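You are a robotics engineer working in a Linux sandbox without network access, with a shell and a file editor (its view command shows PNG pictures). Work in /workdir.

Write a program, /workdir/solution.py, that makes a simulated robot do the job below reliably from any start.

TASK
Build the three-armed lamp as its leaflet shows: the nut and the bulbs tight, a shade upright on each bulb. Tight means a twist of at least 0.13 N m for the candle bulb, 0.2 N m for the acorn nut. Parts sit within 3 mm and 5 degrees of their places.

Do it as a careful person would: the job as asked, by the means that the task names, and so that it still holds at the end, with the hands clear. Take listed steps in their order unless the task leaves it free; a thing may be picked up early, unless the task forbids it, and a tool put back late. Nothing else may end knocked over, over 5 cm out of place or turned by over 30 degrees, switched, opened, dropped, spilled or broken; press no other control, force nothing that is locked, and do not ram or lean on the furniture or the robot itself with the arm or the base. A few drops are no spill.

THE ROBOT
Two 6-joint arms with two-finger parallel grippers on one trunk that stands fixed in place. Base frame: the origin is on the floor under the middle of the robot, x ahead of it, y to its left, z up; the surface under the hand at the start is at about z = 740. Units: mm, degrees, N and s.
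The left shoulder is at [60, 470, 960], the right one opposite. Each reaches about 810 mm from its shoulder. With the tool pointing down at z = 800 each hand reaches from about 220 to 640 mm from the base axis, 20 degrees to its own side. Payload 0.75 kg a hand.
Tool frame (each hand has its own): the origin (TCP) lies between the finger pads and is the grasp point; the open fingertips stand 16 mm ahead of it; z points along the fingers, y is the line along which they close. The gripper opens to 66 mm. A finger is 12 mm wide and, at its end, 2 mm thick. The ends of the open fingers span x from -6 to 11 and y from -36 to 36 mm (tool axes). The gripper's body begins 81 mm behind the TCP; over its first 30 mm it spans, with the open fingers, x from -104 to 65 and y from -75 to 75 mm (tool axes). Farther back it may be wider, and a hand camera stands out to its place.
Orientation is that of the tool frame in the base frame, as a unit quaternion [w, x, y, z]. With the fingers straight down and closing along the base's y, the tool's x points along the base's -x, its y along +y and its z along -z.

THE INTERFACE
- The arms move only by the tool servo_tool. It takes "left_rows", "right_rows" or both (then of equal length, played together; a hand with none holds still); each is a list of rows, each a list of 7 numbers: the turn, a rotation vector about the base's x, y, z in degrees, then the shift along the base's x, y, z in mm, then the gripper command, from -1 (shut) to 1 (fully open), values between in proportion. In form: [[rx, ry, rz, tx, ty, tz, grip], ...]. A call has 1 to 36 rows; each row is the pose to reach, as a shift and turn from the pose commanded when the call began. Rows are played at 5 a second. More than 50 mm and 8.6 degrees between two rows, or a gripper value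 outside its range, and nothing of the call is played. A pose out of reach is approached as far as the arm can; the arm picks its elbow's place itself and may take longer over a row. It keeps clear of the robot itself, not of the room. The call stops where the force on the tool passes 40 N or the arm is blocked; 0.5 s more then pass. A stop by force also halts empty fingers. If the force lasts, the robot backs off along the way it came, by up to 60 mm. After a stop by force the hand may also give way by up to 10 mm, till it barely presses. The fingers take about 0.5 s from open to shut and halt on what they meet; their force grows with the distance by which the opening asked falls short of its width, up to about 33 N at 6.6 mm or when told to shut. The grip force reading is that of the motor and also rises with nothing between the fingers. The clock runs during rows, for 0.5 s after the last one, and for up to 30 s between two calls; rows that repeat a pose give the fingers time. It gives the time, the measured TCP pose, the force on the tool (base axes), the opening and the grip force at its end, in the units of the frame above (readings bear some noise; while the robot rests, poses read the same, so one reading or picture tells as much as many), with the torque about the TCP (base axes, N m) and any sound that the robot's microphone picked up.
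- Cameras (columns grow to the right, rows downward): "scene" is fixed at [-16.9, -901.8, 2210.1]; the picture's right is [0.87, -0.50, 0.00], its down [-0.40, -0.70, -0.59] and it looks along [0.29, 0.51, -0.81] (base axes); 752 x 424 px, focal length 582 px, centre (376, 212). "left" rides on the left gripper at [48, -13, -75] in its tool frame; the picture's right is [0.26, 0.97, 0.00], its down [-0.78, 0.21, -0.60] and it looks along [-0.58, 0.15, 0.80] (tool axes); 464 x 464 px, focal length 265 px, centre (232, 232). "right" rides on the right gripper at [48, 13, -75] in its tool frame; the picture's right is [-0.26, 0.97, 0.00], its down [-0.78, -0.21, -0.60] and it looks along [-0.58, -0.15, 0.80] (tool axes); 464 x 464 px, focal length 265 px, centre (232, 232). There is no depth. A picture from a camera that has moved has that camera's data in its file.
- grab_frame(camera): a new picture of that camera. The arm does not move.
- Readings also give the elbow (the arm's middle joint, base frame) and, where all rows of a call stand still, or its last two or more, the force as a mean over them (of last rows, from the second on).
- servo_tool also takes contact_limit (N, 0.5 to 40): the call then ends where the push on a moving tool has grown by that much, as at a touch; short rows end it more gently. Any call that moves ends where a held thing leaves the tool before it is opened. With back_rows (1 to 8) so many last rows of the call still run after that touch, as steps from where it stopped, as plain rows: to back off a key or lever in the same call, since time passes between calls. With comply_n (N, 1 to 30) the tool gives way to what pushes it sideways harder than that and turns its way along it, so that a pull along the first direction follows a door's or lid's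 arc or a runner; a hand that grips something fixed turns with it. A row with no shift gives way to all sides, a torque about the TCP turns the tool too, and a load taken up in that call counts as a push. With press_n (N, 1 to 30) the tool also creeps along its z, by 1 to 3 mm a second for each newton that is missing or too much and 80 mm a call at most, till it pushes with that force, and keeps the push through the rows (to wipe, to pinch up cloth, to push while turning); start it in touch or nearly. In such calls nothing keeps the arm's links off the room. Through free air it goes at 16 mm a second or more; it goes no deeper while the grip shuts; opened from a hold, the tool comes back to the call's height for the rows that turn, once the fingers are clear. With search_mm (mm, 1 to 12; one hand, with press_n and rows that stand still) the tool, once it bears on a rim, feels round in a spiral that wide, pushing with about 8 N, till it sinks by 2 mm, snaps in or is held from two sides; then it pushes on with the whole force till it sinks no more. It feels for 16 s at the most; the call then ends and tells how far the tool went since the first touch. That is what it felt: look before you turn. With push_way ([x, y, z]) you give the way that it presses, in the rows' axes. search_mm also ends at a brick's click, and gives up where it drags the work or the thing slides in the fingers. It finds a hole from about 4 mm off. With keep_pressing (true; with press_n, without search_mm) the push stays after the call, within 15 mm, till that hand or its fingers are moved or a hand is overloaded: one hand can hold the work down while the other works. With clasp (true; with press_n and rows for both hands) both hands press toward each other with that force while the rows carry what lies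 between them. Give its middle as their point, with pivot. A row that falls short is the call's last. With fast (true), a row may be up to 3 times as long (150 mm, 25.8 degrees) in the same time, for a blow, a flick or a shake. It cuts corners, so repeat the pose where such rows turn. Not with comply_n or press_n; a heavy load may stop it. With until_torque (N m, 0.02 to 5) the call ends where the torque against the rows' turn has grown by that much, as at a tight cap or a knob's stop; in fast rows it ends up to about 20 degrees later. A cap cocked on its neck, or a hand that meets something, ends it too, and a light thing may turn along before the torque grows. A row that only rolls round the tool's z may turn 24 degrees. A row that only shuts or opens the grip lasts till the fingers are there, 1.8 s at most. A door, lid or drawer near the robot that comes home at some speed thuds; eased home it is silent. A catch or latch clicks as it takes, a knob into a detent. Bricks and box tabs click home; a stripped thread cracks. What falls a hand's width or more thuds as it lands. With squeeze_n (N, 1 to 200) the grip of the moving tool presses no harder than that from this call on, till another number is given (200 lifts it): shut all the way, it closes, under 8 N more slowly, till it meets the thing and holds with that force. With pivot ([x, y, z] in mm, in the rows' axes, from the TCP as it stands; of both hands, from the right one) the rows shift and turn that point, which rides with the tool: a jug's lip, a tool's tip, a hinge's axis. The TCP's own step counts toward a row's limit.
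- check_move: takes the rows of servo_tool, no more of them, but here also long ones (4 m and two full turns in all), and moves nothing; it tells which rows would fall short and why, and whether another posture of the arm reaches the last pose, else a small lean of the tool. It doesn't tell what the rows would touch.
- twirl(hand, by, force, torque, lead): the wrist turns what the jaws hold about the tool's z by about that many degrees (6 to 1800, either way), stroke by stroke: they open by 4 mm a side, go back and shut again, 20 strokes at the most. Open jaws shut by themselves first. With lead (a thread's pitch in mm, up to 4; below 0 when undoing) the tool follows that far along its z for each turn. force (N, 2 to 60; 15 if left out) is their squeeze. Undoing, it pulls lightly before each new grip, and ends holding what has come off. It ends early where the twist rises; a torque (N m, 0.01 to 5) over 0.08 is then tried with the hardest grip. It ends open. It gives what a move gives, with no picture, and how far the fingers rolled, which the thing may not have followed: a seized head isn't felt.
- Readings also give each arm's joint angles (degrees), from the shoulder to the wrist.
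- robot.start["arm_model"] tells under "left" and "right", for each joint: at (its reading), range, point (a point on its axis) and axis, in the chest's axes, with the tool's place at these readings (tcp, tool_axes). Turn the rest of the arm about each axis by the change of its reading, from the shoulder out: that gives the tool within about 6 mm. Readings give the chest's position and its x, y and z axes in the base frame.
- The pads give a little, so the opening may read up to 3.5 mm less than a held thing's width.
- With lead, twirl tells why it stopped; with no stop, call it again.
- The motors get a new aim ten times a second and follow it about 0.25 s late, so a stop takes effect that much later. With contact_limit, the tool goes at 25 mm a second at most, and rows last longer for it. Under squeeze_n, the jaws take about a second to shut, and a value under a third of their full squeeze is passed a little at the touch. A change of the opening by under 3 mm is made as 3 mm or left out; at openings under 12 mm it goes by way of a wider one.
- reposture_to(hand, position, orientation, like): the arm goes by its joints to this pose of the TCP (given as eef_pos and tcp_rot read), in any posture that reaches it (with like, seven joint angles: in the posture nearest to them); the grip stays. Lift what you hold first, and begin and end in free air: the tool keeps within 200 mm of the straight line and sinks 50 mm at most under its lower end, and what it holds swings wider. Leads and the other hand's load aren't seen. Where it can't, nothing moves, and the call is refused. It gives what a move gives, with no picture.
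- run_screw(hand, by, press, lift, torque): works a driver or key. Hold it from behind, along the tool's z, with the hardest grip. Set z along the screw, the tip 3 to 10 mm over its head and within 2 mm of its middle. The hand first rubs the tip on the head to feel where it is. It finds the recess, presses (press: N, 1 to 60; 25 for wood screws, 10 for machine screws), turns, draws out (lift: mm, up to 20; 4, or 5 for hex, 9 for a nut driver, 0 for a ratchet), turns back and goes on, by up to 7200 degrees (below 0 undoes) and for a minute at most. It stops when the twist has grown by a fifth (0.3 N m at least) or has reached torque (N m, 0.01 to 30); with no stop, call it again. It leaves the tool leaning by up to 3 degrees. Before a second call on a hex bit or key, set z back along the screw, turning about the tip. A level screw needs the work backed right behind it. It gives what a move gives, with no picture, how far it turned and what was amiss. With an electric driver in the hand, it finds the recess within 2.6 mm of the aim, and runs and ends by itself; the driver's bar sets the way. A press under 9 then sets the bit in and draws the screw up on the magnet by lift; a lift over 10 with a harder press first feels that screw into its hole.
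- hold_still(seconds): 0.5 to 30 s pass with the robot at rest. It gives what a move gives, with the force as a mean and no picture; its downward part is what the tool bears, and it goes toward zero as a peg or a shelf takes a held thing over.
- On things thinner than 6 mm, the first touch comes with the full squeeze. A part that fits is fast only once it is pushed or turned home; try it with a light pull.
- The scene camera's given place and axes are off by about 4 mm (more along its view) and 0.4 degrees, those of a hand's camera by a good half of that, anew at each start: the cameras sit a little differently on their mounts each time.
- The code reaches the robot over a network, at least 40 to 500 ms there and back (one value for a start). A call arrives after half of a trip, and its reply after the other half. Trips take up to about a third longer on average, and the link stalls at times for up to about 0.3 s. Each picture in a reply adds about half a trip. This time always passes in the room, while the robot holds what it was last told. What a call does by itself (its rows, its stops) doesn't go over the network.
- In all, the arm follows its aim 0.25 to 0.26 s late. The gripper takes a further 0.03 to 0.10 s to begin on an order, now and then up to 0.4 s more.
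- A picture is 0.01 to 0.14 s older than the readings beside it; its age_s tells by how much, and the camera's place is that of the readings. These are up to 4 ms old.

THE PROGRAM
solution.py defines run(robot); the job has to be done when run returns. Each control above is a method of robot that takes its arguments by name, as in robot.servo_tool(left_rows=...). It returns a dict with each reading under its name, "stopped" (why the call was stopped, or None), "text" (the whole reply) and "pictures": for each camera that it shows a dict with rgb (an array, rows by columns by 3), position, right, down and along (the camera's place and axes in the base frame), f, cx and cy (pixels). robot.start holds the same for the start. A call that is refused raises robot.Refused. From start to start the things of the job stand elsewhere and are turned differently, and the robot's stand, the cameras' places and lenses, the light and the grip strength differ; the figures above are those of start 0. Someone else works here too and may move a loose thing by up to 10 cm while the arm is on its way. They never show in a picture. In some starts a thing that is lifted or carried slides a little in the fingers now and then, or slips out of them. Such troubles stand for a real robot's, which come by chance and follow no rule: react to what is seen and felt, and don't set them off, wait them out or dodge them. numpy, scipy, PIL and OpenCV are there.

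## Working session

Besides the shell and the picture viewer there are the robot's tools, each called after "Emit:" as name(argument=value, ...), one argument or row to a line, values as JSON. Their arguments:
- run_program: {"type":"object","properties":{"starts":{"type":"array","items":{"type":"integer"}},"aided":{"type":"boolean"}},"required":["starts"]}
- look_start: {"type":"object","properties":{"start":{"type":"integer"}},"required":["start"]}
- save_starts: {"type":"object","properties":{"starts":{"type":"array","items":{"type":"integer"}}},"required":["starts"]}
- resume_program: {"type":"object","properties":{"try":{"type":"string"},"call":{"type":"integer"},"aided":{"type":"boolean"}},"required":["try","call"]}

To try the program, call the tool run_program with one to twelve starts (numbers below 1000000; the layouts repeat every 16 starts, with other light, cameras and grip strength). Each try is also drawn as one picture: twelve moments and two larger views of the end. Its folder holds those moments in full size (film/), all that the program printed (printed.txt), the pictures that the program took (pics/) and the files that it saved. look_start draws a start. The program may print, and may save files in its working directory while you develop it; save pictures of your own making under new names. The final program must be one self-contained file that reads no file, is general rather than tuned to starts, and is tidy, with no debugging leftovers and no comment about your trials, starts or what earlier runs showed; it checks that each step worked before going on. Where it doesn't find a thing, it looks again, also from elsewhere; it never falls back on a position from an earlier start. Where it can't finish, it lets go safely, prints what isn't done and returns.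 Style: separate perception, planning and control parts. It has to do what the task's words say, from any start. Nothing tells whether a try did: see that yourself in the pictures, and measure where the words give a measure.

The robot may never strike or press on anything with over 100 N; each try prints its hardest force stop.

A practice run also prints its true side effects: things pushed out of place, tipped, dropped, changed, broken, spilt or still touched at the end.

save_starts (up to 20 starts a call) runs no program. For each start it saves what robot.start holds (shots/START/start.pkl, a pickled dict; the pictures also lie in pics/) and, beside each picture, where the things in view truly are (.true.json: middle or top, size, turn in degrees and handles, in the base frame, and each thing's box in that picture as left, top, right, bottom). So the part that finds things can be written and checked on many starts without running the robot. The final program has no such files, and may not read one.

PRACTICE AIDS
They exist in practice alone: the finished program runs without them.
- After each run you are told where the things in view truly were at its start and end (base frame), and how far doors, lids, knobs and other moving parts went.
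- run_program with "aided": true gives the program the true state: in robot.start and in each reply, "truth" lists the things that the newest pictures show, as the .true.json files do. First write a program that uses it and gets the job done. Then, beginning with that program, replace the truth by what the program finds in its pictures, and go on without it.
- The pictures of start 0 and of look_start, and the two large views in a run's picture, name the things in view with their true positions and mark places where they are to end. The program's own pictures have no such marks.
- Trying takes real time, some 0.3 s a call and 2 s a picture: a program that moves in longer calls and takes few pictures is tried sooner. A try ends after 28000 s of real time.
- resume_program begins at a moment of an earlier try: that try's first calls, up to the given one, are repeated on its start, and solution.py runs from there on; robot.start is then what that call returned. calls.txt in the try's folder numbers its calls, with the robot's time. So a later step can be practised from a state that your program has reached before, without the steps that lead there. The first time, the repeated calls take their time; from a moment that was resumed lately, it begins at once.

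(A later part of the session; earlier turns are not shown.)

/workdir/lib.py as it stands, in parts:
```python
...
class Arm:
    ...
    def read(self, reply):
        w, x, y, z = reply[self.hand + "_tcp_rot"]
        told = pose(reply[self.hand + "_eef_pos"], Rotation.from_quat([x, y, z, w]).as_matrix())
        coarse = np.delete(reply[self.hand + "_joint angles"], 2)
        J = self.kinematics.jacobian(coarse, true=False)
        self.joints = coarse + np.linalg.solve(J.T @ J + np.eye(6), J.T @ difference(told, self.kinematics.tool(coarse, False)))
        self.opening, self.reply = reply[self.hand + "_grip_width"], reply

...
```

```bash
cd /workdir; cat > final.sh <<'E'
#!/bin/bash
# final.sh -> final.py : the sources without the development hooks
cd /workdir; cat src/[a-z]_*.py | grep -vE '^\s*(note\(.*\)|mark\(self\))$' > final.py
E
chmod +x final.sh; ./final.sh; wc final.py; grep -nE "note\(|mark\(" final.py; python -m pyflakes final.py 2>&1 | head; awk 'length>120' final.py | wc -l; awk 'length>130' final.py | wc -l; python - <<'E'
import ast,re,collections
src=open('/workdir/final.py').read();t=ast.parse(src)
words=collections.Counter(re.findall(r'[A-Za-z_]\w*',src))
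for n in ast.walk(t):
    if isinstance(n,(ast.FunctionDef,ast.ClassDef)) and words[n.name]<2 and n.name not in('run','__call__','__init__'):print('unused def',n.name)
    if isinstance(n,ast.Assign):
        for x in ast.walk(n):
            if isinstance(x,ast.Name) and isinstance(x.ctx,ast.Store) and words[x.id]<2:print('unused name',x.id)
            if isinstance(x,ast.Attribute) and isinstance(x.ctx,ast.Store) and words[x.attr]<2:print('unused attr',x.attr)
for f in ast.walk(t):
    if isinstance(f,ast.FunctionDef):
        st={x.id for x in ast.walk(f) if isinstance(x,ast.Name) and isinstance(x.ctx,ast.Store)}|{a.arg for a in f.args.args}
        ld={x.id for x in ast.walk(f) if isinstance(x,ast.Name) and isinstance(x.ctx,ast.Load)}
        for v in st-ld-{'_','self','cls'}:print('unused local',f.name,v)
for f in ast.walk(t):
    if isinstance(f,(ast.FunctionDef,ast.ClassDef)) and not ast.get_docstring(f) and f.end_lineno-f.lineno>9:print('no doc',f.name,f.end_lineno-f.lineno)
E
grep -n "#" final.py | grep -v "====" | cut -c1-170
```

```text
  2982  17781 150395 final.py
python3.13: No module named pyflakes
66
12
unused local shift_one score
unused local fit_one score
no doc grasps_of 22
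no doc _lengthwise_edges 15
no doc __init__ 11
no doc __init__ 11
no doc _adjust 28
no doc solve 10
no doc __init__ 11
no doc _find_leaflet 10
no doc __init__ 15
no doc __init__ 10
19:# Geometry
148:# Kinematics
213:# Shapes: distances for clearance and sight lines, edges for matching with pictures
311:                shown &= (before[0] + after[0] > 0) & (dot(eye - circle, out) > 0)  # of a face seen edge-on, the near rim
488:# The lamp's parts, the fixtures on the table, and the robot's own shape
564:# Perception: pictures, and where they were taken from
835:# Perception: fitting a shape's edges to pictures
925:        prior[6:, 6:] += 0.8 * np.outer(sight, sight)  # a shift along the other camera's sight hardly shows
988:# Perception: finding things anywhere on the table
1087:        for material in (BRASS, DARK, WHITE, WOOD):  # a shade may be round any thing
1279:# Planning: clearance and paths
1443:                            costs[:, [i, j]] += 25  # so that the search turns to other stations
1459:# Planning: grasps, hand-overs and viewpoints
1467:PASSING = 7.0  # what a hand-over takes off a plan's score
1541:GIRTHS = {NUT: (13, 24.5, 6), SLEEVE: (23.9, 28, 11), BULB: (43, 35.3, 5)}  # height, width, and more width at 30 degrees askew
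1787:# Planning: where the lamp is built, and how the heavy column slides there
1923:# Planning: the leaflet's steps
1969:# Control: one arm
1979:    STIFFNESS = np.array([1.2, 4.6, 3.9, 1.05, 2.0, 0.5])  # N m per degree
1986:        self.load = self.source = None  # what the hand holds, posed in the tool, and as it lay before
1987:        self.held = 0.0  # the opening at which the load was gripped
2204:# Control: two arms among the things on the table
2218:        self.wary = True  # something may be on the table that is not among the things
2219:        self.spots = []  # places where something may have changed
2220:        self.tried = []  # tool poses at which a grip was tried
2316:# Skills: looking over the table
2410:# Skills: taking, passing on and putting down
2574:# Skills: seating a part, and screwing it tight
2577:EXTRA_TWIST = 0.09  # N m over what a thread needs
2662:                break  # its seat holds it fast
2756:# The job
2764:        self.site = None  # where the column is to stand
2765:        self.tight = []  # the parts that have been screwed tight
2766:        self.shifted = []  # the parts that have been carried to another place on the table, once for each time
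2767:        self.relayed = []  # the shades that have been moved on from one bulb to another
2768:        self.placings = {}  # for each arm, how well it can mount the next part with each kind of grasp
2769:        self.upset = True  # the hands and the things have to be seen to before going on
2859:        spare = 45.0 * (step.shape is SHADE)  # a shade swings a little in the fingers, and cannot be passed on
```

```bash
cd /workdir; for f in src/*.py; do awk -v f=$(basename $f) 'length>120 && $0 !~ /^ *note\(/ {print f":"NR":"length}' $f; done | tr '\n' ' '; which black yapf autopep8 ruff 2>&1 | head; python -c "import black" 2>&1 | tail -1
```

```text
a_geometry.py:208:125 b_shapes.py:102:122 c_parts.py:39:125 d_pictures.py:81:127 d_pictures.py:85:124 d_pictures.py:115:138 d_pictures.py:149:125 d_pictures.py:212:125 d_pictures.py:235:126 e_fitting.py:42:126 e_fitting.py:99:125 e_fitting.py:131:123 e_fitting.py:138:138 f_finding.py:39:126 f_finding.py:73:126 f_finding.py:77:123 f_finding.py:151:144 f_finding.py:188:125 f_finding.py:200:125 f_finding.py:274:127 h_clearance.py:13:123 h_clearance.py:24:122 h_clearance.py:102:124 h_clearance.py:106:124 h_clearance.py:133:137 h_clearance.py:148:130 i_grasps.py:33:125 i_grasps.py:41:122 i_grasps.py:63:128 i_grasps.py:77:138 i_grasps.py:86:127 i_grasps.py:99:121 i_grasps.py:102:126 i_grasps.py:127:127 i_grasps.py:140:122 i_grasps.py:176:123 i_grasps.py:178:123 i_grasps.py:238:121 i_grasps.py:248:123 i_grasps.py:284:128 i_grasps.py:286:122 i_grasps.py:320:123 j_site.py:67:121 j_site.py:87:137 j_site.py:105:121 j_site.py:126:136 j_site.py:130:128 k_leaflet.py:27:132 m_control.py:32:128 m_control.py:92:127 m_control.py:101:129 p_cell.py:48:127 p_cell.py:73:128 p_cell.py:100:130 r_handling.py:76:123 s_mounting.py:17:132 s_mounting.py:122:128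 s_mounting.py:144:123 s_mounting.py:164:123 t_job.py:52:124 t_job.py:61:134 t_job.py:75:132 t_job.py:80:127 t_job.py:101:131 t_job.py:138:121 t_job.py:146:125 which: no black in (/usr/local/sbin:/usr/local/bin:/usr/sbin:/usr/bin:/sbin:/bin)
which: no yapf in (/usr/local/sbin:/usr/local/bin:/usr/sbin:/usr/bin:/sbin:/bin)
which: no autopep8 in (/usr/local/sbin:/usr/local/bin:/usr/sbin:/usr/bin:/sbin:/bin)
which: no ruff in (/usr/local/sbin:/usr/local/bin:/usr/sbin:/usr/bin:/sbin:/bin)
ModuleNotFoundError: No module named 'black'
```

```bash
cd /workdir; cp -r src /tmp/src_bak8; for f in src/*.py; do awk -v f=$(basename $f | cut -c1-2) 'length>120 && $0 !~ /^ *note\(/ {print f NR"|"$0}' $f; done
```

```text
a_208|        poses = pose(pos(tool), about(unit(np.cross(pos(tool) - self.shoulder, Z)), leans) @ rot(tool)) @ pose(-Z * distance)
b_102|                shown &= (before[0] + after[0] > 0) & (dot(eye - circle, out) > 0)  # of a face seen edge-on, the near rim
c_39|    Turned(RED, [(48, 2.5), (50, 2.5), (27.9, 72.5), (25.9, 72.5)]), ring(TRIM, 50.2, 1.6, 1.6), ring(TRIM, 26.6, 73.6, 1.6),
d_81|                  WHITE: pale * ramp(light + blue, -1.3, -0.7) * ramp(light - 2 * blue, 0.0, 0.25) * ramp(warm, -0.055, -0.09),
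d_85|                  TRIM: ramp(blue, -0.28, -0.42) * ramp(blue, -0.95, -0.78) * ramp(red, 0.04, 0.12) * ramp(red, 0.52, 0.36)}
d_115|            for (u, v), radius, material in zip(uv[near].round().astype(int).tolist(), radii[near].tolist(), thing.shape.materials[near]):
d_149|        mask = ((flattened(table.astype(np.float32), H, shape) > 0.99) & (depth > 10) & (footprint < 3.4)).astype(np.float32)
d_212|        varied = [camera.place(picture.joints + steps), camera.kinematics.tool(picture.joints) @ nudged(camera.mount, steps)]
d_235|                J = np.concatenate([ground_jacobian(pictures[i], (a + b) / 2), -ground_jacobian(pictures[j], (a + b) / 2)], 2)
e_42|        uv, along, out = (picture.project(apply(T, self.points + d))[0] for d in (0, self.tangents * 0.2, self.outward * 0.2))
e_99|            sightings = [Sighting(thing.at(T), p, others, shifted(carrier, shift * (k > 0))) for k, p in enumerate(pictures)]
e_131|    same, reverse = (fit_pose(thing.at(T), [picture], others, (4, 3)).share for T in (thing.T, thing.T @ thing.shape.flip))
e_138|    best = max((fit_pose(thing, pictures[:3], others, (0.1, 0.1, 8, 0.3, 0.3, 0.2), (3,)) for thing in turned), key=lambda fit: fit.share)
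f_39|        sums = sum(gathered(p, np.dstack([p.classes[CLOTH] / np.float32(255) * ~p.fingers, ~p.fingers]), 0) for p in pictures)
f_73|        return cv2.resize(weights.astype(np.float32), tuple(picture.size), interpolation=cv2.INTER_NEAREST) * ~picture.fingers
f_77|    """For each cell of the space over the table, how far the pictures agree on a material that no known thing explains."""
f_151|        cells = cells[self._borne(cells, 100 if shape is HOLDER_ON_PAN else shape.radius) & ((cells[:, 2] == core[2] // CELL) | (not standing))]
f_188|    worth = np.array([picture.sees(points)[1].mean() for picture in pictures]) * (150 / np.maximum(norm(sights), 100)) ** 1.5
f_200|    samples = [(apply(part.T, part.shape.points[:150]), part.shape.normals[:150] @ rot(part.T).T, part.shape.materials[:150])
f_274|STOCK = [{COLUMN: 1, SHADE: 3, ARM_RACK: 1, BULB_RACK: 1, SLEEVE_BOARD: 1}, {ARM: 3}, {COVER: 1, BULB: 3}, {SLEEVE: 3, NUT: 1}]
h_13|        self.clusters = np.array([np.resize(points[owner == k], (np.bincount(owner).max(), 3)) for k in range(len(seeds))])
h_24|            rows, columns = np.nonzero(thing.distance(centres, reach + self.radii.max() + 1) - self.radii < gaps[:, None])
h_102|        """The tool pose to which a hand that is close to something best goes straight; None where it need not or cannot."""
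h_106|                         + [shifted(tool, (Z + homeward * lean) * rise) for rise in (25, 45, 90) for lean in (0, 0.4, 1.5)])
h_133|        tools = [shifted(ends, Z * 45), shifted(ends, Z * 100), ends @ pose(-Z * 60), nudged(tools, np.hstack([turns, shifts]) * scales)]
h_148|            return self._risk(joints).max() < risk and all((self.clearance(joints[k::3]) > needed[k::3]).all() for k in (1, 0, 2))
i_33|    For a round part each kind stands for all its spins about the part's axis. The jaws may shut by `give` more than a width.
i_41|        columns = [np.concatenate([np.resize(family[k], family[0].size // 16) for family in families]) for k in (1, 2, 3)]
i_63|        return [(pinches(pose(Z * height), range(0, 181, 15), depth), width, (depths[0] - depth) / 4, True) for depth in depths]
i_77|        return Grasps(shape, *((pinches(wall, [tilt], 4 + abs(tilt) / 11), 6.5, -(tilt / 30) ** 2, True) for tilt, wall in walls.items()),
i_86|GIRTHS = {NUT: (13, 24.5, 6), SLEEVE: (23.9, 28, 11), BULB: (43, 35.3, 5)}  # height, width, and more width at 30 degrees askew
i_99|    widths, merits = np.where(along, length + 1, width + more * skews / 30), -4 - np.where(along, 90 - skews, skews) / 10
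i_102|    rows = np.nonzero((along | (skews < 32)) & (np.abs(tools[:, 2, 1]) < 0.5) & (space.kinematics.room(joints) > 1))[0][:6000]
i_127|    scores[rows] = np.where(gaps > 0.5, 3 * np.log(np.maximum(gaps, 0.5) / 8) + comfort(space.kinematics, flat[rows]), -np.inf)
i_140|    """Merits for the goals: the most for the one that is hardest for the arm which is likely to mount the later parts."""
i_176|            gap = hand_clearance(tools[rows] @ moved, opening_for(grasps.widths[kinds[rows]]), hand_body(giver, width), 12)
i_178|            gap = hand_clearance(tools[rows], grasps.widths[kinds[rows]], hand_body(giver @ moved, opening_for(width)), 12)
i_238|    """Those places from which an arm could take a part straight to its seat, by the arms' placing scores; best first."""
i_248|    """The best of the goals, spun as need be, at which the arm can put a load that it holds at that tool pose; or None."""
i_284|    aims = frame(sights, random.normal(size=(count, 3)) * 0.7 - Z) @ turn(random.uniform([-20, -12, 0], [0, 12, 0], (count, 3)))
i_286|    costs = travel(joints, start) / 400 + 4 * norm(eyes - target) / distance + ramp(camera.kinematics.room(joints), 10, 3)
i_320|    for i, j in zip(*np.unravel_index(np.argsort(-totals, axis=None)[:min(300, np.isfinite(totals).sum())], totals.shape)):
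j_67|    """How far the fingers may slide on the column as they drag it along these poses; pushing at its hub, they do not."""
j_87|            fine = (np.minimum(arm.kinematics.room(joints), arm.kinematics.room(retreats)) > 2) & (np.abs(joints - retreats).max(1) < 40)
j_105|    """Whether a part, far from the arms or close to the site, would be hard to pick up once the lamp has grown there."""
j_126|    gaps = [-table.distance(spots) - 25, segment_distance(way, spots, spots) - BASE_RADIUS - 12, norm((spots - pos(site))[:, :2]) - 160]
j_130|    costs = norm(spots - thing.middle) / 250 - np.minimum(gaps, 55) / 10 + 6 * ramp(reach, 480, 720) + 3 * ramp(reach, 380, 260)
k_27|                if not any(rider.shape is self.shape and norm(pos(rider.T) - pos(anchor.T @ seat)) < 20 for rider in anchor.riders)]
m_32|        self.joints = coarse + np.linalg.solve(J.T @ J + np.eye(6), J.T @ difference(told, self.kinematics.tool(coarse, False)))
m_92|            stopped = self.account(piece, self.robot.servo_tool(**{self.hand + "_rows": self.rows(piece, line[k])}, **options))
m_101|        cost = np.maximum.reduce([norm(steps[:, :3]) / 7.0, norm(steps[:, 3:]) / 36, np.abs(np.diff(dense, axis=0)).max(1) / 10])
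p_48|        against, alone = (Space(arm.kinematics, things, arm.opening, arm.load).clearance(goals) for things in (other.body, []))
p_73|        for goal in viewpoints(arm.camera, space, arm.joints, np.reshape(points, (-1, 3)), screens, eyes, distance, lowest)[:3]:
p_100|        """Refit the whole lamp, and then the branch with this part, which has play in its socket; returns whether it was seen."""
r_76|    """Feel whether the hand still holds its load; if not, keep clear of where that may be until it has been looked for."""
s_17|    ahead = arm.kinematics.solve(np.array([shifted(seated, hover + Z * 17), shifted(seated, hover / 2), seated, stand_off(seated)]))
s_122|    """Roll on till the wrist's end, till the thread is tight or till the fingers slide off; returns the highest twist borne."""
s_144|    """Locate the lamp round a part; returns the pictures, and the pose that takes what they show to the arm's readings."""
s_164|    if not cell.view(viewer, part.middle + np.outer([-8, 0, 8], Z), [pos(arm.camera.place(arm.joints))], ahead, part, 170):
t_52|        """One move towards having the column and the parts in reach, with room round it; returns whether one was needed."""
t_61|        if self.shift_one([part for part in loose if in_the_way(part, column.T, site) or out_of_reach(cell.arms, part, fixed, site)]):
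t_75|        placings = {arm: placing_scores(arm.kinematics, step.shape, goals, cell.besides(*parts), rise + spare) for arm in cell.arms}
t_80|        if arm is None or self.shift_one([other for other in self.loose if other is not part and burial(part, [other]) > 0.7]):
t_101|                  and np.isfinite(placing_scores(cell.other(arm).kinematics, SHADE, part.T[None], cell.besides(part), rise)).any()]
t_138|        for bulb, shade in [(bulb, shade) for bulb in self.column.family if bulb.shape is BULB for shade in bulb.riders]:
t_146|        """Look again; parts on a thread that are not tight yet count as mounted, like any other, if found at a free seat."""
```

```bash
cd /workdir; ls; wc -l src/*; cat build.sh final.sh; cat /tmp/ed.py
```

```text
build.sh
dev
dry.sh
e1.py
e2.py
final.py
final.sh
fitk.py
kin.py
lib.py
m.py
ml.py
par.sh
pics
runs
sfm.py
shots
solution.py
src
start0
t.py
tt.py
u.py
v
xlib.py
z.py
   209 src/a_geometry.py
   275 src/b_shapes.py
    76 src/c_parts.py
   271 src/d_pictures.py
   153 src/e_fitting.py
   291 src/f_finding.py
   180 src/h_clearance.py
   328 src/i_grasps.py
   136 src/j_site.py
    46 src/k_leaflet.py
   235 src/m_control.py
   113 src/p_cell.py
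    98 src/q_looking.py
   170 src/r_handling.py
   190 src/s_mounting.py
   234 src/t_job.py
  3005 total
#!/bin/bash
# build.sh [extra dev file]  -> solution.py ; lib.py always holds the sources alone
cd /workdir; cat src/[a-z]_*.py > lib.py; cat lib.py "$@" > solution.py
#!/bin/bash
# final.sh -> final.py : the sources without the development hooks
cd /workdir; cat src/[a-z]_*.py | grep -vE '^\s*(note\(.*\)|mark\(self\))$' > final.py
def sub(f,*pairs):
    p='/workdir/src/'+f;import glob;p=glob.glob(p+'*')[0];s=open(p).read()
    for a,b in zip(pairs[::2],pairs[1::2]):
        assert s.count(a)==1,(f,s.count(a),a);s=s.replace(a,b)
    open(p,'w').write(s)
```

```bash
cd /workdir; cat src/t_job.py
```

```text
# ======================================================================================
# The job
# ======================================================================================

class Job:
    """Works through the leaflet; what comes next always follows from what is on the lamp."""

    def __init__(self, robot):
        self.cell = Cell(robot)
        self.site = None  # where the column is to stand
        self.tight = []  # the parts that have been screwed tight
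        self.shifted = []  # the parts that have been carried to another place on the table, once for each time
        self.relayed = []  # the shades that have been moved on from one bulb to another
        self.placings = {}  # for each arm, how well it can mount the next part with each kind of grasp
        self.upset = True  # the hands and the things have to be seen to before going on

    @property
    def column(self):
        return self.cell.column

    @property
    def loose(self):
        lamp = self.column.family
        return [thing for thing in self.cell.things if thing.shape not in STANDING and thing not in lamp]

    def places_for(self, part, shoulders=SHOULDERS, count=14):
        site = self.column.T if self.site is None else self.site
        return spare_places(part, self.cell.besides(part), self.cell.table, self.column.T, site, shoulders, count)

    def shift_one(self, parts, placings=None):
        """Carry one of these parts to a free place, a handy one if placing scores are given; returns whether it did."""
        cell, plans = self.cell, []
        for part in (part for part in parts if self.shifted.count(part) < 3):
            if placings:
                places = self.places_for(part, [arm.kinematics.shoulder[:2] for arm in placings], 30)
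                places = handy_places(part.shape, places, cell.besides(part), placings)
            else:
                places = self.places_for(part)
            plans.append((*plan_shift(cell.arms, part, cell.besides(part), places, cell.tried), part))
        score, arm, grasp, place, part = max(plans, key=lambda plan: plan[0], default=[None] * 5)
        if arm is None:
            return False
        note("fetch", part.shape.name, part.middle, arm.hand, "scores", np.array([p[0] for p in plans]), "width", grasp.width, "lean", angle_between(axis_z(part.T @ grasp.T), -Z), "shift to", pos(place))
        self.shifted.append(part)
        pick_up(cell, arm, part, grasp)
        put_down(cell, arm, place)
        return True

    def stand_column(self):
        """One move towards having the column and the parts in reach, with room round it; returns whether one was needed."""
        cell, column, loose = self.cell, self.column, self.loose
        fixed = cell.besides(column, *loose)
        if self.site is None:
            self.site = choose_site(column, fixed, loose, cell.table)
        if self.site is None:
            raise Mishap("no place was found to build the lamp")
        there = norm(pos(column.T) - pos(self.site)) < 25 and thread_reach(column.T) < FARTHEST_THREAD
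        site = column.T if there else self.site
        if self.shift_one([part for part in loose if in_the_way(part, column.T, site) or out_of_reach(cell.arms, part, fixed, site)]):
            return True
        if not there:
            haul(cell, column, site)
        return not there

    def fit_one(self, step, parts, spare):
        """Put the handiest of these parts at a free seat, or clear what lies on it; returns whether there was a way.

        An arm has to reach `spare` mm higher over the seat than the part needs.
        """
        cell, seats, rise = self.cell, step.free_seats(self.column), step.depth + 22
        goals = np.array([anchor.T @ seat for anchor, seat in seats])
        goals = np.vstack([goals, goals @ SLEEVE.flip]) if step.shape is SLEEVE else goals
        placings = {arm: placing_scores(arm.kinematics, step.shape, goals, cell.besides(*parts), rise + spare) for arm in cell.arms}
        merits = hardest_first(step.shape, parts, placings)
        self.placings = {arm: (scores + merits[:, None]).max(0) for arm, scores in placings.items()}
        plans = [(*plan_pick(cell.arms, part, cell.besides(part), self.placings, cell.tried), part) for part in parts]
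        score, arm, grasp, part = max(plans, key=lambda plan: plan[0])
        if arm is None or self.shift_one([other for other in self.loose if other is not part and burial(part, [other]) > 0.7]):
            return arm is not None
        note("fetch", part.shape.name, part.middle, arm.hand, "scores", np.array([p[0] for p in plans]), "width", grasp.width, "lean", angle_between(axis_z(part.T @ grasp.T), -Z), "tilt", angle_between(axis_z(grasp.T), -Z), np.array([p.max() for p in self.placings.values()]))
        self.relayed += [part] * (part not in self.loose)
        self.dismount(part)
        arm, goal = fetch(cell, arm, part, grasp, goals, merits, rise)
        if axis_z(goal)[2] < 0:
            goal, arm.load.T = goal @ SLEEVE.flip, arm.load.T @ SLEEVE.flip
        anchor, _ = min(seats, key=lambda pair: norm(pos(pair[0].T @ pair[1]) - pos(goal)))
        mount(cell, arm, step, anchor, inverse(anchor.T) @ goal)
        return True

    def dismount(self, part):
        """Count a part as loose again."""
        for anchor in self.cell.things:
            anchor.riders = [rider for rider in anchor.riders if rider is not part]

    def relay(self, step, arm, spare):
        """Move a mounted shade on to a seat that only this arm reaches, from one that the other arm can fill again."""
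        cell, rise = self.cell, step.depth + 22 + spare
        shades = [part for part in self.column.family if part.shape is step.shape is SHADE and part not in self.relayed
                  and np.isfinite(placing_scores(cell.other(arm).kinematics, SHADE, part.T[None], cell.besides(part), rise)).any()]
        return bool(shades) and self.fit_one(step, shades, spare)

    def add_part(self, step):
        """Mount one part of a step, or else make that easier."""
        parts = [part for part in self.loose if part.shape is step.shape]
        if not parts:
            raise Mishap(f"no {step.shape.name} was found")
        spare = 45.0 * (step.shape is SHADE)  # a shade swings a little in the fingers, and cannot be passed on
        if self.fit_one(step, parts, spare):
            return
        able = {arm: scores for arm, scores in self.placings.items() if np.isfinite(scores).any()}
        near = [other for other in self.loose if other not in parts
                and min(other.distance(apply(part.T, part.shape.points), 70).min() for part in parts) < 70]
        if not (len(able) == 1 and self.relay(step, *able, spare) or self.shift_one(parts, able)
                or spare and self.fit_one(step, parts, 0) or self.shift_one(near) or self.shift_one(parts)):
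            raise Mishap(f"no grasp was found for the {step.shape.name}")

    def next_move(self):
        """Do the next thing that the lamp lacks; returns whether it lacked any."""
        column = self.column
        if not column.riders and self.stand_column():
            return True
        for step in STEPS:
            for anchor, part in [(anchor, part) for anchor in column.family for part in anchor.riders]:
                if part.shape is step.shape and step.thread and part not in self.tight:
                    tighten(self.cell, part, step, anchor)
                    self.tight.append(part)
                    return True
            if step.free_seats(column):
                self.add_part(step)
                return True
        return False

    def review(self):
        """Look the finished lamp over: each shade must still sit upright on its bulb."""
        cell = self.cell
        for bulb, shade in [(bulb, shade) for bulb in self.column.family if bulb.shape is BULB for shade in bulb.riders]:
            cell.spots = [shade.middle]
            pictures = look_at(cell, shade.middle, 2)
            if pictures and not inspect(cell, shade, STEPS[-1], bulb, STEPS[-1].seats[0], pictures):
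                self.dismount(shade)
                raise Mishap("a shade no longer sits on its bulb")

    def take_bearings(self):
        """Look again; parts on a thread that are not tight yet count as mounted, like any other, if found at a free seat."""
        for thing in self.cell.things:
            if thing.shape in (NUT, BULB) and thing not in self.tight:
                self.dismount(thing)
        look_again(self.cell)
        for step in STEPS:
            for (anchor, seat), part in itertools.product(step.free_seats(self.column), self.loose):
                if part.shape is step.shape and step.is_seated(part.T, anchor.T @ seat, 1.3):
                    anchor.riders.append(part)

    def free_hands(self):
        """After a mishap: back both hands off, and put down what they still hold."""
        cell = self.cell
        for arm in cell.arms:
            if arm.load and arm.load.shape is COLUMN:
                let_go(cell, arm)
            elif arm.load:
                check_hold(cell, arm)
            if not arm.load:
                arm.open_to(opening_for(arm.opening))
            goal = cell.space(arm).retreat(arm.joints)
            if goal is not None:
                arm.slide(goal, 0.25)
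        for arm in cell.arms:
            if arm.load:
                self.unload(arm)

    def unload(self, arm):
        """Put an arm's load on the table: as it lay before, or else as low as the hand can hold it."""
        cell, held = self.cell, arm.carried
        leans = [turn_onto(axis_z(arm.tool), way) for way in -heading(np.arange(0, 360, 45), 40)] + [np.eye(3)]
        ways = [arm.source] + [Thing(held.shape, pose(pos(held.T), lean @ rot(held.T))) for lean in leans]
        for lying in sorted(ways, key=lambda way: resting_height(way) - 12 * (way is arm.source)):
            place = plan_place(arm, inverse(arm.load.T), self.places_for(lying), cell.things, LIFT)
            if place is not None:
                spots = cell.spots
                put_down(cell, arm, place)
                cell.spots += spots
                return
        raise Mishap(f"no place was found to put the {held.shape.name} down")

    def undone(self):
        """What the lamp still lacks, in words."""
        lamp = [part for thing in self.cell.things if thing.shape is COLUMN for part in thing.family]
        wants = []
        for step in STEPS:
            total = sum(group.get(step.shape, 0) for group in STOCK)
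            done = sum(part.shape is step.shape and (not step.thread or part in self.tight) for part in lamp)
            if done < total:
                wants.append(f"{total - done} x {step.shape.name}")
        return wants

    def work(self):
        """Go on until the lamp is whole, or until the mishaps show that it will not be."""
        in_a_row = 0
        for _ in range(150):
            try:
                if self.upset:
                    self.free_hands()
                    self.take_bearings()
                    self.upset = False
                mark(self)
                if not self.next_move():
                    self.review()
                    break
                in_a_row = 0
            except Exception as mishap:
                print(f"Trying again: {mishap}")
                note("MISHAP", mishap, trace=True)
                self.upset, in_a_row = True, in_a_row + 1
                if in_a_row == 9:
                    break

    def stand_clear(self):
        """End with both hands empty and away from the lamp."""
        moves = [self.free_hands] * self.upset + [functools.partial(self.cell.park, arm) for arm in self.cell.arms]
        for move in moves:
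            try:
                move()
            except Exception as mishap:
                print(f"While standing clear: {mishap}")


def run(robot):
    job = Job(robot)
    job.work()
    job.stand_clear()
    wants = job.undone()
    print("Not done: " + ", ".join(wants) if wants else "The lamp is built.")
```

```bash
cd /workdir; cat src/m_control.py src/p_cell.py
```

```text
# ======================================================================================
# Control: one arm
# ======================================================================================

class Mishap(Exception):
    """A step did not go as planned; the job looks again and retries."""


class Arm:
    """Moves one arm. A joint follows its command only once its friction is taken up; `slack` tracks that."""

    STIFFNESS = np.array([1.2, 4.6, 3.9, 1.05, 2.0, 0.5])  # N m per degree

    def __init__(self, robot, hand):
        self.robot, self.hand = robot, hand
        self.kinematics = Kinematics(hand)
        self.camera = Camera(hand, self.kinematics)
        self.joints = self.opening = self.reply = None
        self.load = self.source = None  # what the hand holds, posed in the tool, and as it lay before
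        self.held = 0.0  # the opening at which the load was gripped
        self.grip, self.slack = 1.0, np.zeros(6)
        self.read(robot.start)
        self.aim, self.pinned = self.joints, False

    def read(self, reply):
        w, x, y, z = reply[self.hand + "_tcp_rot"]
        told = pose(reply[self.hand + "_eef_pos"], Rotation.from_quat([x, y, z, w]).as_matrix())
        coarse = np.delete(reply[self.hand + "_joint angles"], 2)
        J = self.kinematics.jacobian(coarse, true=False)
        self.joints = coarse + np.linalg.solve(J.T @ J + np.eye(6), J.T @ difference(told, self.kinematics.tool(coarse, False)))
        self.opening, self.reply = reply[self.hand + "_grip_width"], reply

    @property
    def tool(self):
        return self.kinematics.tool(self.joints)

    @property
    def carried(self):
        return Thing(self.load.shape, self.tool @ self.load.T)

    @property
    def command(self):
        return self.joints + self.slack

    @property
    def body(self):
        return arm_body(self.kinematics, self.joints, self.opening) + ([self.carried] if self.load else [])

    @property
    def friction(self):
        return np.array([0.28, 1.45 * self.lever(self.joints), 0.42, 0.12, 0.08, 0.2])

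    def lever(self, joints):
        """How far out from the shoulder the arm's weight hangs, in m."""
        _, wrist, tool = self.kinematics.links(joints)
        return sum(norm((point - self.kinematics.shoulder)[..., :2]) for point in (wrist, pos(tool))) / 2000

    def upheld(self, joints):
        """The aim at which the soft joints sag to these angles."""
        return joints - np.multiply.outer(self.lever(joints), [0, 2.55, 0, 0, 0, 0]) - [0, 0, 0.55, 0, 0, 0]

    def rows(self, commands, origin):
        """Rows that step the joints' aim as these commands step from the origin."""
        aims = self.aim + self.upheld(np.vstack([origin, commands])) - self.upheld(origin)
        told, self.aim = self.kinematics.tool(aims, true=False), aims[-1]
        return [[*map(float, step), self.grip] for step in difference(told[1:], told[0])]

    def account(self, commands, reply):
        """Take in a reply: the new readings, and how much of the joints' friction is taken up."""
        before, self.slack = self.joints, np.zeros(6)
        self.read(reply)
        if reply["stopped"] or "out of reach" in reply["text"]:
            self.aim, self.pinned = self.joints, False
            return reply["stopped"] or "out of reach"
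        friction = self.friction
        if len(commands) > 3:
            for command in commands:
                before = np.clip(before, command - friction, command + friction)
            self.slack = commands[-1] - before
        else:
            moved, lag = self.joints - before, np.clip(commands[-1] - self.joints, -friction, friction)
            self.slack = np.where(np.abs(moved) > 0.13, np.sign(moved) * friction, lag)
        return None

    def play(self, commands, **options):
        """Send joint commands as rows; returns why the arm stopped early, if it did."""
        line = np.vstack([self.command, *commands])
        for k in range(0, len(commands), 36):
            piece = line[k + 1:k + 37]
            stopped = self.account(piece, self.robot.servo_tool(**{self.hand + "_rows": self.rows(piece, line[k])}, **options))
            if stopped:
                return stopped
        return None

    def paced(self, dense, pace):
        """Commands along a line of joint angles, one for each row: easing in and out, and leading by the friction."""
        told = self.kinematics.tool(dense, true=False)
        steps = difference(told[1:], told[:-1])
        cost = np.maximum.reduce([norm(steps[:, :3]) / 7.0, norm(steps[:, 3:]) / 36, np.abs(np.diff(dense, axis=0)).max(1) / 10])
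        along = np.concatenate([[0], np.cumsum(cost / pace + 1e-9)])
        weights = np.concatenate([[0.5], np.ones(int(along[-1])), [0.6, 0.25]])
        marks = np.concatenate([[0], np.cumsum(weights)]) / weights.sum() * along[-1]
        joints = np.stack([np.interp(marks, along, joint) for joint in dense.T], 1)
        lead, friction, commands = self.slack, self.friction, []
        for before, after in zip(joints, joints[1:]):
            lead = np.clip(lead + 7 * (after - before), -friction, friction)
            commands.append(after + lead)
        return commands

    def follow(self, waypoints, pace=1.0):
        """Go through free air along joint waypoints; returns whether the arm got to their end."""
        self.pin()
        commands = [command for a, b in zip([self.joints, *waypoints], waypoints)
                    for command in self.paced(np.linspace(a, b, 40), pace)]
        stopped = self.play(commands + commands[-1:])
        if stopped and stopped != "out of reach":
            raise Mishap(f"the {self.hand} arm was stopped on its way: {stopped}")
        self.rest(waypoints[-1])
        return travel(self.joints, waypoints[-1]) < 60

    def rest(self, goal):
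        """Wait while the arm is still catching up with its goal."""
        for _ in range(4):
            before = self.joints
            if travel(before, goal) < 12:
                return
            self.play([self.command])
            if travel(before, self.joints) < 1.5:
                return

    def slide(self, goal, pace=0.4, **options):
        """Take the tool straight to a pose; returns why it stopped early, if it did."""
        start = self.tool
        dense = self.kinematics.solve(nudged(start, np.linspace(0, 1, 20)[:, None] * difference(goal, start)))
        if not np.abs(np.diff(dense, axis=0)).max() < 20:
            raise Mishap(f"the {self.hand} arm cannot go straight there")
        commands = self.paced(dense, pace)
        return self.play(commands + commands[-1:], **options)

    def glide(self, goal, pace=0.4):
        """Slide where nothing should be in the way."""
        stopped = self.slide(goal, pace)
        if stopped and stopped != "out of reach":
            raise Mishap(f"the {self.hand} arm was stopped: {stopped}")

    def settle(self, goal, point=np.zeros(3), tolerance=(1.0, 1.0, 1.0), tries=7):
        """Creep up to a pose until a point of the tool is within tolerance: in turn, sideways and in height."""
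        target, centre = self.kinematics.solve(goal), pose(point)
        if np.isnan(target).any():
            raise Mishap(f"the {self.hand} arm cannot reach that far")
        for k in range(tries + 1):
            error = difference(goal @ centre, self.tool @ centre)
            miss = np.max(np.array([norm(error[:3]), norm(error[3:5]), abs(error[5])]) / tolerance)
            if miss < 1 + 0.08 * k or k == tries:
                return miss
            step = target - self.joints
            lead = np.where(np.abs(step) < 0.08, self.slack, np.sign(step) * self.friction)
            self.creep(self.joints + 0.9 * step + self.slack + 0.8 * (lead - self.slack))

    def creep(self, command):
        """Go to a joint command close by, in as few rows as that takes."""
        self.play(np.linspace(self.command, command, int(np.abs(command - self.command).sum() / 4) + 2)[1:])

    def bear_down(self, depth):
        """Aim that far below where the arm stands, so that it is drawn neither up nor aside as its wrist rolls."""
        lower = np.linalg.lstsq(self.kinematics.jacobian(self.joints), np.array([0, 0, 0, 0, 0, -depth]), rcond=0.01)[0]
        self.creep(self.command + self.upheld(self.joints + lower) - self.aim)

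    def haul(self, tools, force):
        """Pull what the fingers hold along tool poses, leading the soft joints by what that force bends them."""
        path = self.kinematics.solve(tools)
        leads = [np.degrees(self.kinematics.jacobian(joints)[3:].T @ force) / 1000 / self.STIFFNESS for joints in path]
        commands = [*np.linspace(self.command, path[0] + leads[0], 6)[1:], *(path + leads), *[path[-1] + leads[-1]] * 3]
        if self.play(commands):
            return
        self.slack = commands[-1] - self.joints
        self.play(np.linspace(self.command, self.joints, 5)[1:])

    def open_to(self, opening):
        self.grip = float(np.clip(opening / 33 - 1, -1, 1))
        if abs(opening - self.opening) > 2:
            self.play([self.command] * 2)

    def shut(self, force):
        self.grip = -1.0
        self.play([self.command] * 6, squeeze_n=force)

    def press(self, force, rows=5, **options):
        """Creep down until the tool pushes with that force."""
        self.play([self.command] * rows, press_n=force, push_way=[0, 0, -1], **options)
        self.aim, self.pinned, self.slack = self.joints, False, np.zeros(6)

    def rise(self, height):
        """Take the tool straight up from where it has pressed; returns whether it came, and eases off if not."""
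        self.pin()
        start = self.tool
        self.glide(shifted(start, Z * height), 0.25)
        came = self.pinned = self.tool[2, 3] - start[2, 3] > height / 2
        self.pin()
        return came

    def pin(self):
        """Tell the robot its aim outright, where the arm stands, after a stop or a press has changed it."""
        if self.pinned:
            return
        self.aim = self.upheld(self.command)
        told = self.kinematics.tool(self.aim, true=False)
        x, y, z, w = Rotation.from_matrix(rot(told)).as_quat().tolist()
        self.read(self.robot.reposture_to(hand=self.hand, position=pos(told).tolist(), orientation=[w, x, y, z],
                                          like=np.insert(self.joints, 2, 0).tolist()))
        self.pinned = True

    @property
    def rolled(self):
        """The wrist's roll, counted the way that threads tighten."""
        return self.joints[5] * self.kinematics.signs[5]

    @property
    def twist(self):
        """The torque that resists a tightening roll, with the wrist's friction in it."""
        return -dot(np.array(self.reply[self.hand + "_torque"]), axis_z(self.tool))

    def roll(self, by, step=22.0, **options):
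        """Turn the wrist's last joint alone; returns why it stopped early, if it did."""
        slack, end = self.slack, self.command + np.eye(6)[5] * by * self.kinematics.signs[5]
        stopped = self.play([*np.linspace(self.command, end, int(np.ceil(abs(by) / step)) + 1)[1:], end], **options)
        if not stopped:
            self.slack = np.append(slack[:5], self.slack[5])
        return stopped

    def picture(self):
        data = self.robot.grab_frame(camera=self.hand)["pictures"][self.hand]
        return Picture(self.camera, data, self.joints, self.opening)


# ======================================================================================
# Control: two arms among the things on the table
# ======================================================================================

PARKED = np.array([20, -25, 125, 0, 70, 0.0])
UNSEEN = Thing(Shape("unseen", [box(DARK, (150, 900), (-750, 750), (TABLE_Z, TABLE_Z + 120))], gap=400.0), pose())


class Cell:
    """The two arms, and what is known of the things on the table."""

    def __init__(self, robot):
        self.arms = [Arm(robot, hand) for hand in HANDS]
        self.calibration = Calibration({arm.hand: arm.camera for arm in self.arms})
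        self.backdrop, self.things = None, []
        self.wary = True  # something may be on the table that is not among the things
        self.spots = []  # places where something may have changed
        self.tried = []  # tool poses at which a grip was tried

    @property
    def table(self):
        return self.backdrop.table if self.backdrop else None

    @property
    def column(self):
        for thing in self.things:
            if thing.shape is COLUMN:
                return thing
        raise Mishap("the column was not found")

    def other(self, arm):
        return self.arms[arm is self.arms[0]]

    def besides(self, *things):
        return [thing for thing in self.things if thing not in things]

    def space(self, arm, extra=()):
        things = self.things + self.other(arm).body + [UNSEEN] * self.wary + list(extra)
        return Space(arm.kinematics, things, arm.opening, arm.load, self.table)

    def go(self, arm, goal, *further):
        """Move an arm to joint angles round everything; the other arm makes room for these and the further ones."""
        other, goals = self.other(arm), np.array([goal, *further])
        if arm.kinematics.room(goal) < -2:
            raise Mishap(f"the {arm.hand} arm cannot reach that far")
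        against, alone = (Space(arm.kinematics, things, arm.opening, arm.load).clearance(goals) for things in (other.body, []))
        if (against < alone).any() and not other.load:
            self.park(other)
        path = self.space(arm).path(arm.joints, goal)
        if path is None and not other.load:
            self.park(other)
            path = self.space(arm).path(arm.joints, goal)
        if path is None or not arm.follow(path, 0.6 if arm.load else 1.0):
            raise Mishap(f"no way was found for the {arm.hand} arm")

    def park(self, arm):
        goal = np.append(PARKED[:5], np.clip(arm.joints[5], -90, 90))
        path = self.space(arm).path(arm.joints, goal) if travel(arm.joints, goal) > 40 else None
        if path:
            arm.follow(path)

    def view(self, arm, points, eyes=(), ahead=(), subject=None, distance=150.0, lowest=12.0):
        """Take an empty hand to where its camera sees the points, from another side than these eyes did.

        It keeps clear of the other arm, also at its joint angles `ahead`. Returns whether there is such a place.
        """
        other = self.other(arm)
        arm.open_to(OPEN)
        space = self.space(arm, [thing for joints in ahead for thing in arm_body(other.kinematics, joints, OPEN)])
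        screens = self.besides(subject) + arm_body(other.kinematics, other.joints, other.opening)
        for goal in viewpoints(arm.camera, space, arm.joints, np.reshape(points, (-1, 3)), screens, eyes, distance, lowest)[:3]:
            path = self.space(arm).path(arm.joints, goal)
            if path and arm.follow(path):
                return True
        return False

    def snap(self, arm):
        picture = arm.picture()
        if self.calibration.grain:
            self.calibration.register(picture)
        return picture

    def screens(self, *things):
        """What may hide these things: the other things and the hands."""
        return self.besides(*things) + [thing for arm in self.arms for thing in arm.body]

    def refit(self, thing, pictures, slack, reaches=(6, 4, 2, 2)):
        """Bring a thing's pose up to date from fresh pictures; returns whether they show it there."""
        screens = self.screens(*thing.family)
        fit = fit_pose(thing, pictures, screens, slack, reaches)
        seen = rated(thing, fit, pictures, screens)
        note("refit", thing.shape.name, difference(fit.T, thing.T), fit.shares, fit.counts, "q", seen.quality, pictures=pictures, things=[seen])
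        if seen.quality > 0.3:
            thing.move_to(fit.T)
        return seen.quality > 0.3

    def locate(self, part, pictures):
        """Refit the whole lamp, and then the branch with this part, which has play in its socket; returns whether it was seen."""
        lamp = self.column
        lamp.move_to(levelled(lamp.T))
        found = self.refit(lamp, pictures, (0.6, 0.6, 3, 3, 3, 1), (8, 5, 3, 2, 2))
        for branch in lamp.riders:
            if branch.shape is ARM and part in branch.family:
                found = self.refit(branch, pictures, (0.7, 0.7, 1, 2, 2, 1))
        return found

    def lose(self, thing):
        """Forget where a loose part is, and look for it before going on."""
        self.spots.append(thing.middle)
        self.things, self.wary = self.besides(thing), True
        return Mishap(f"the {thing.shape.name} is not where it should be")
```

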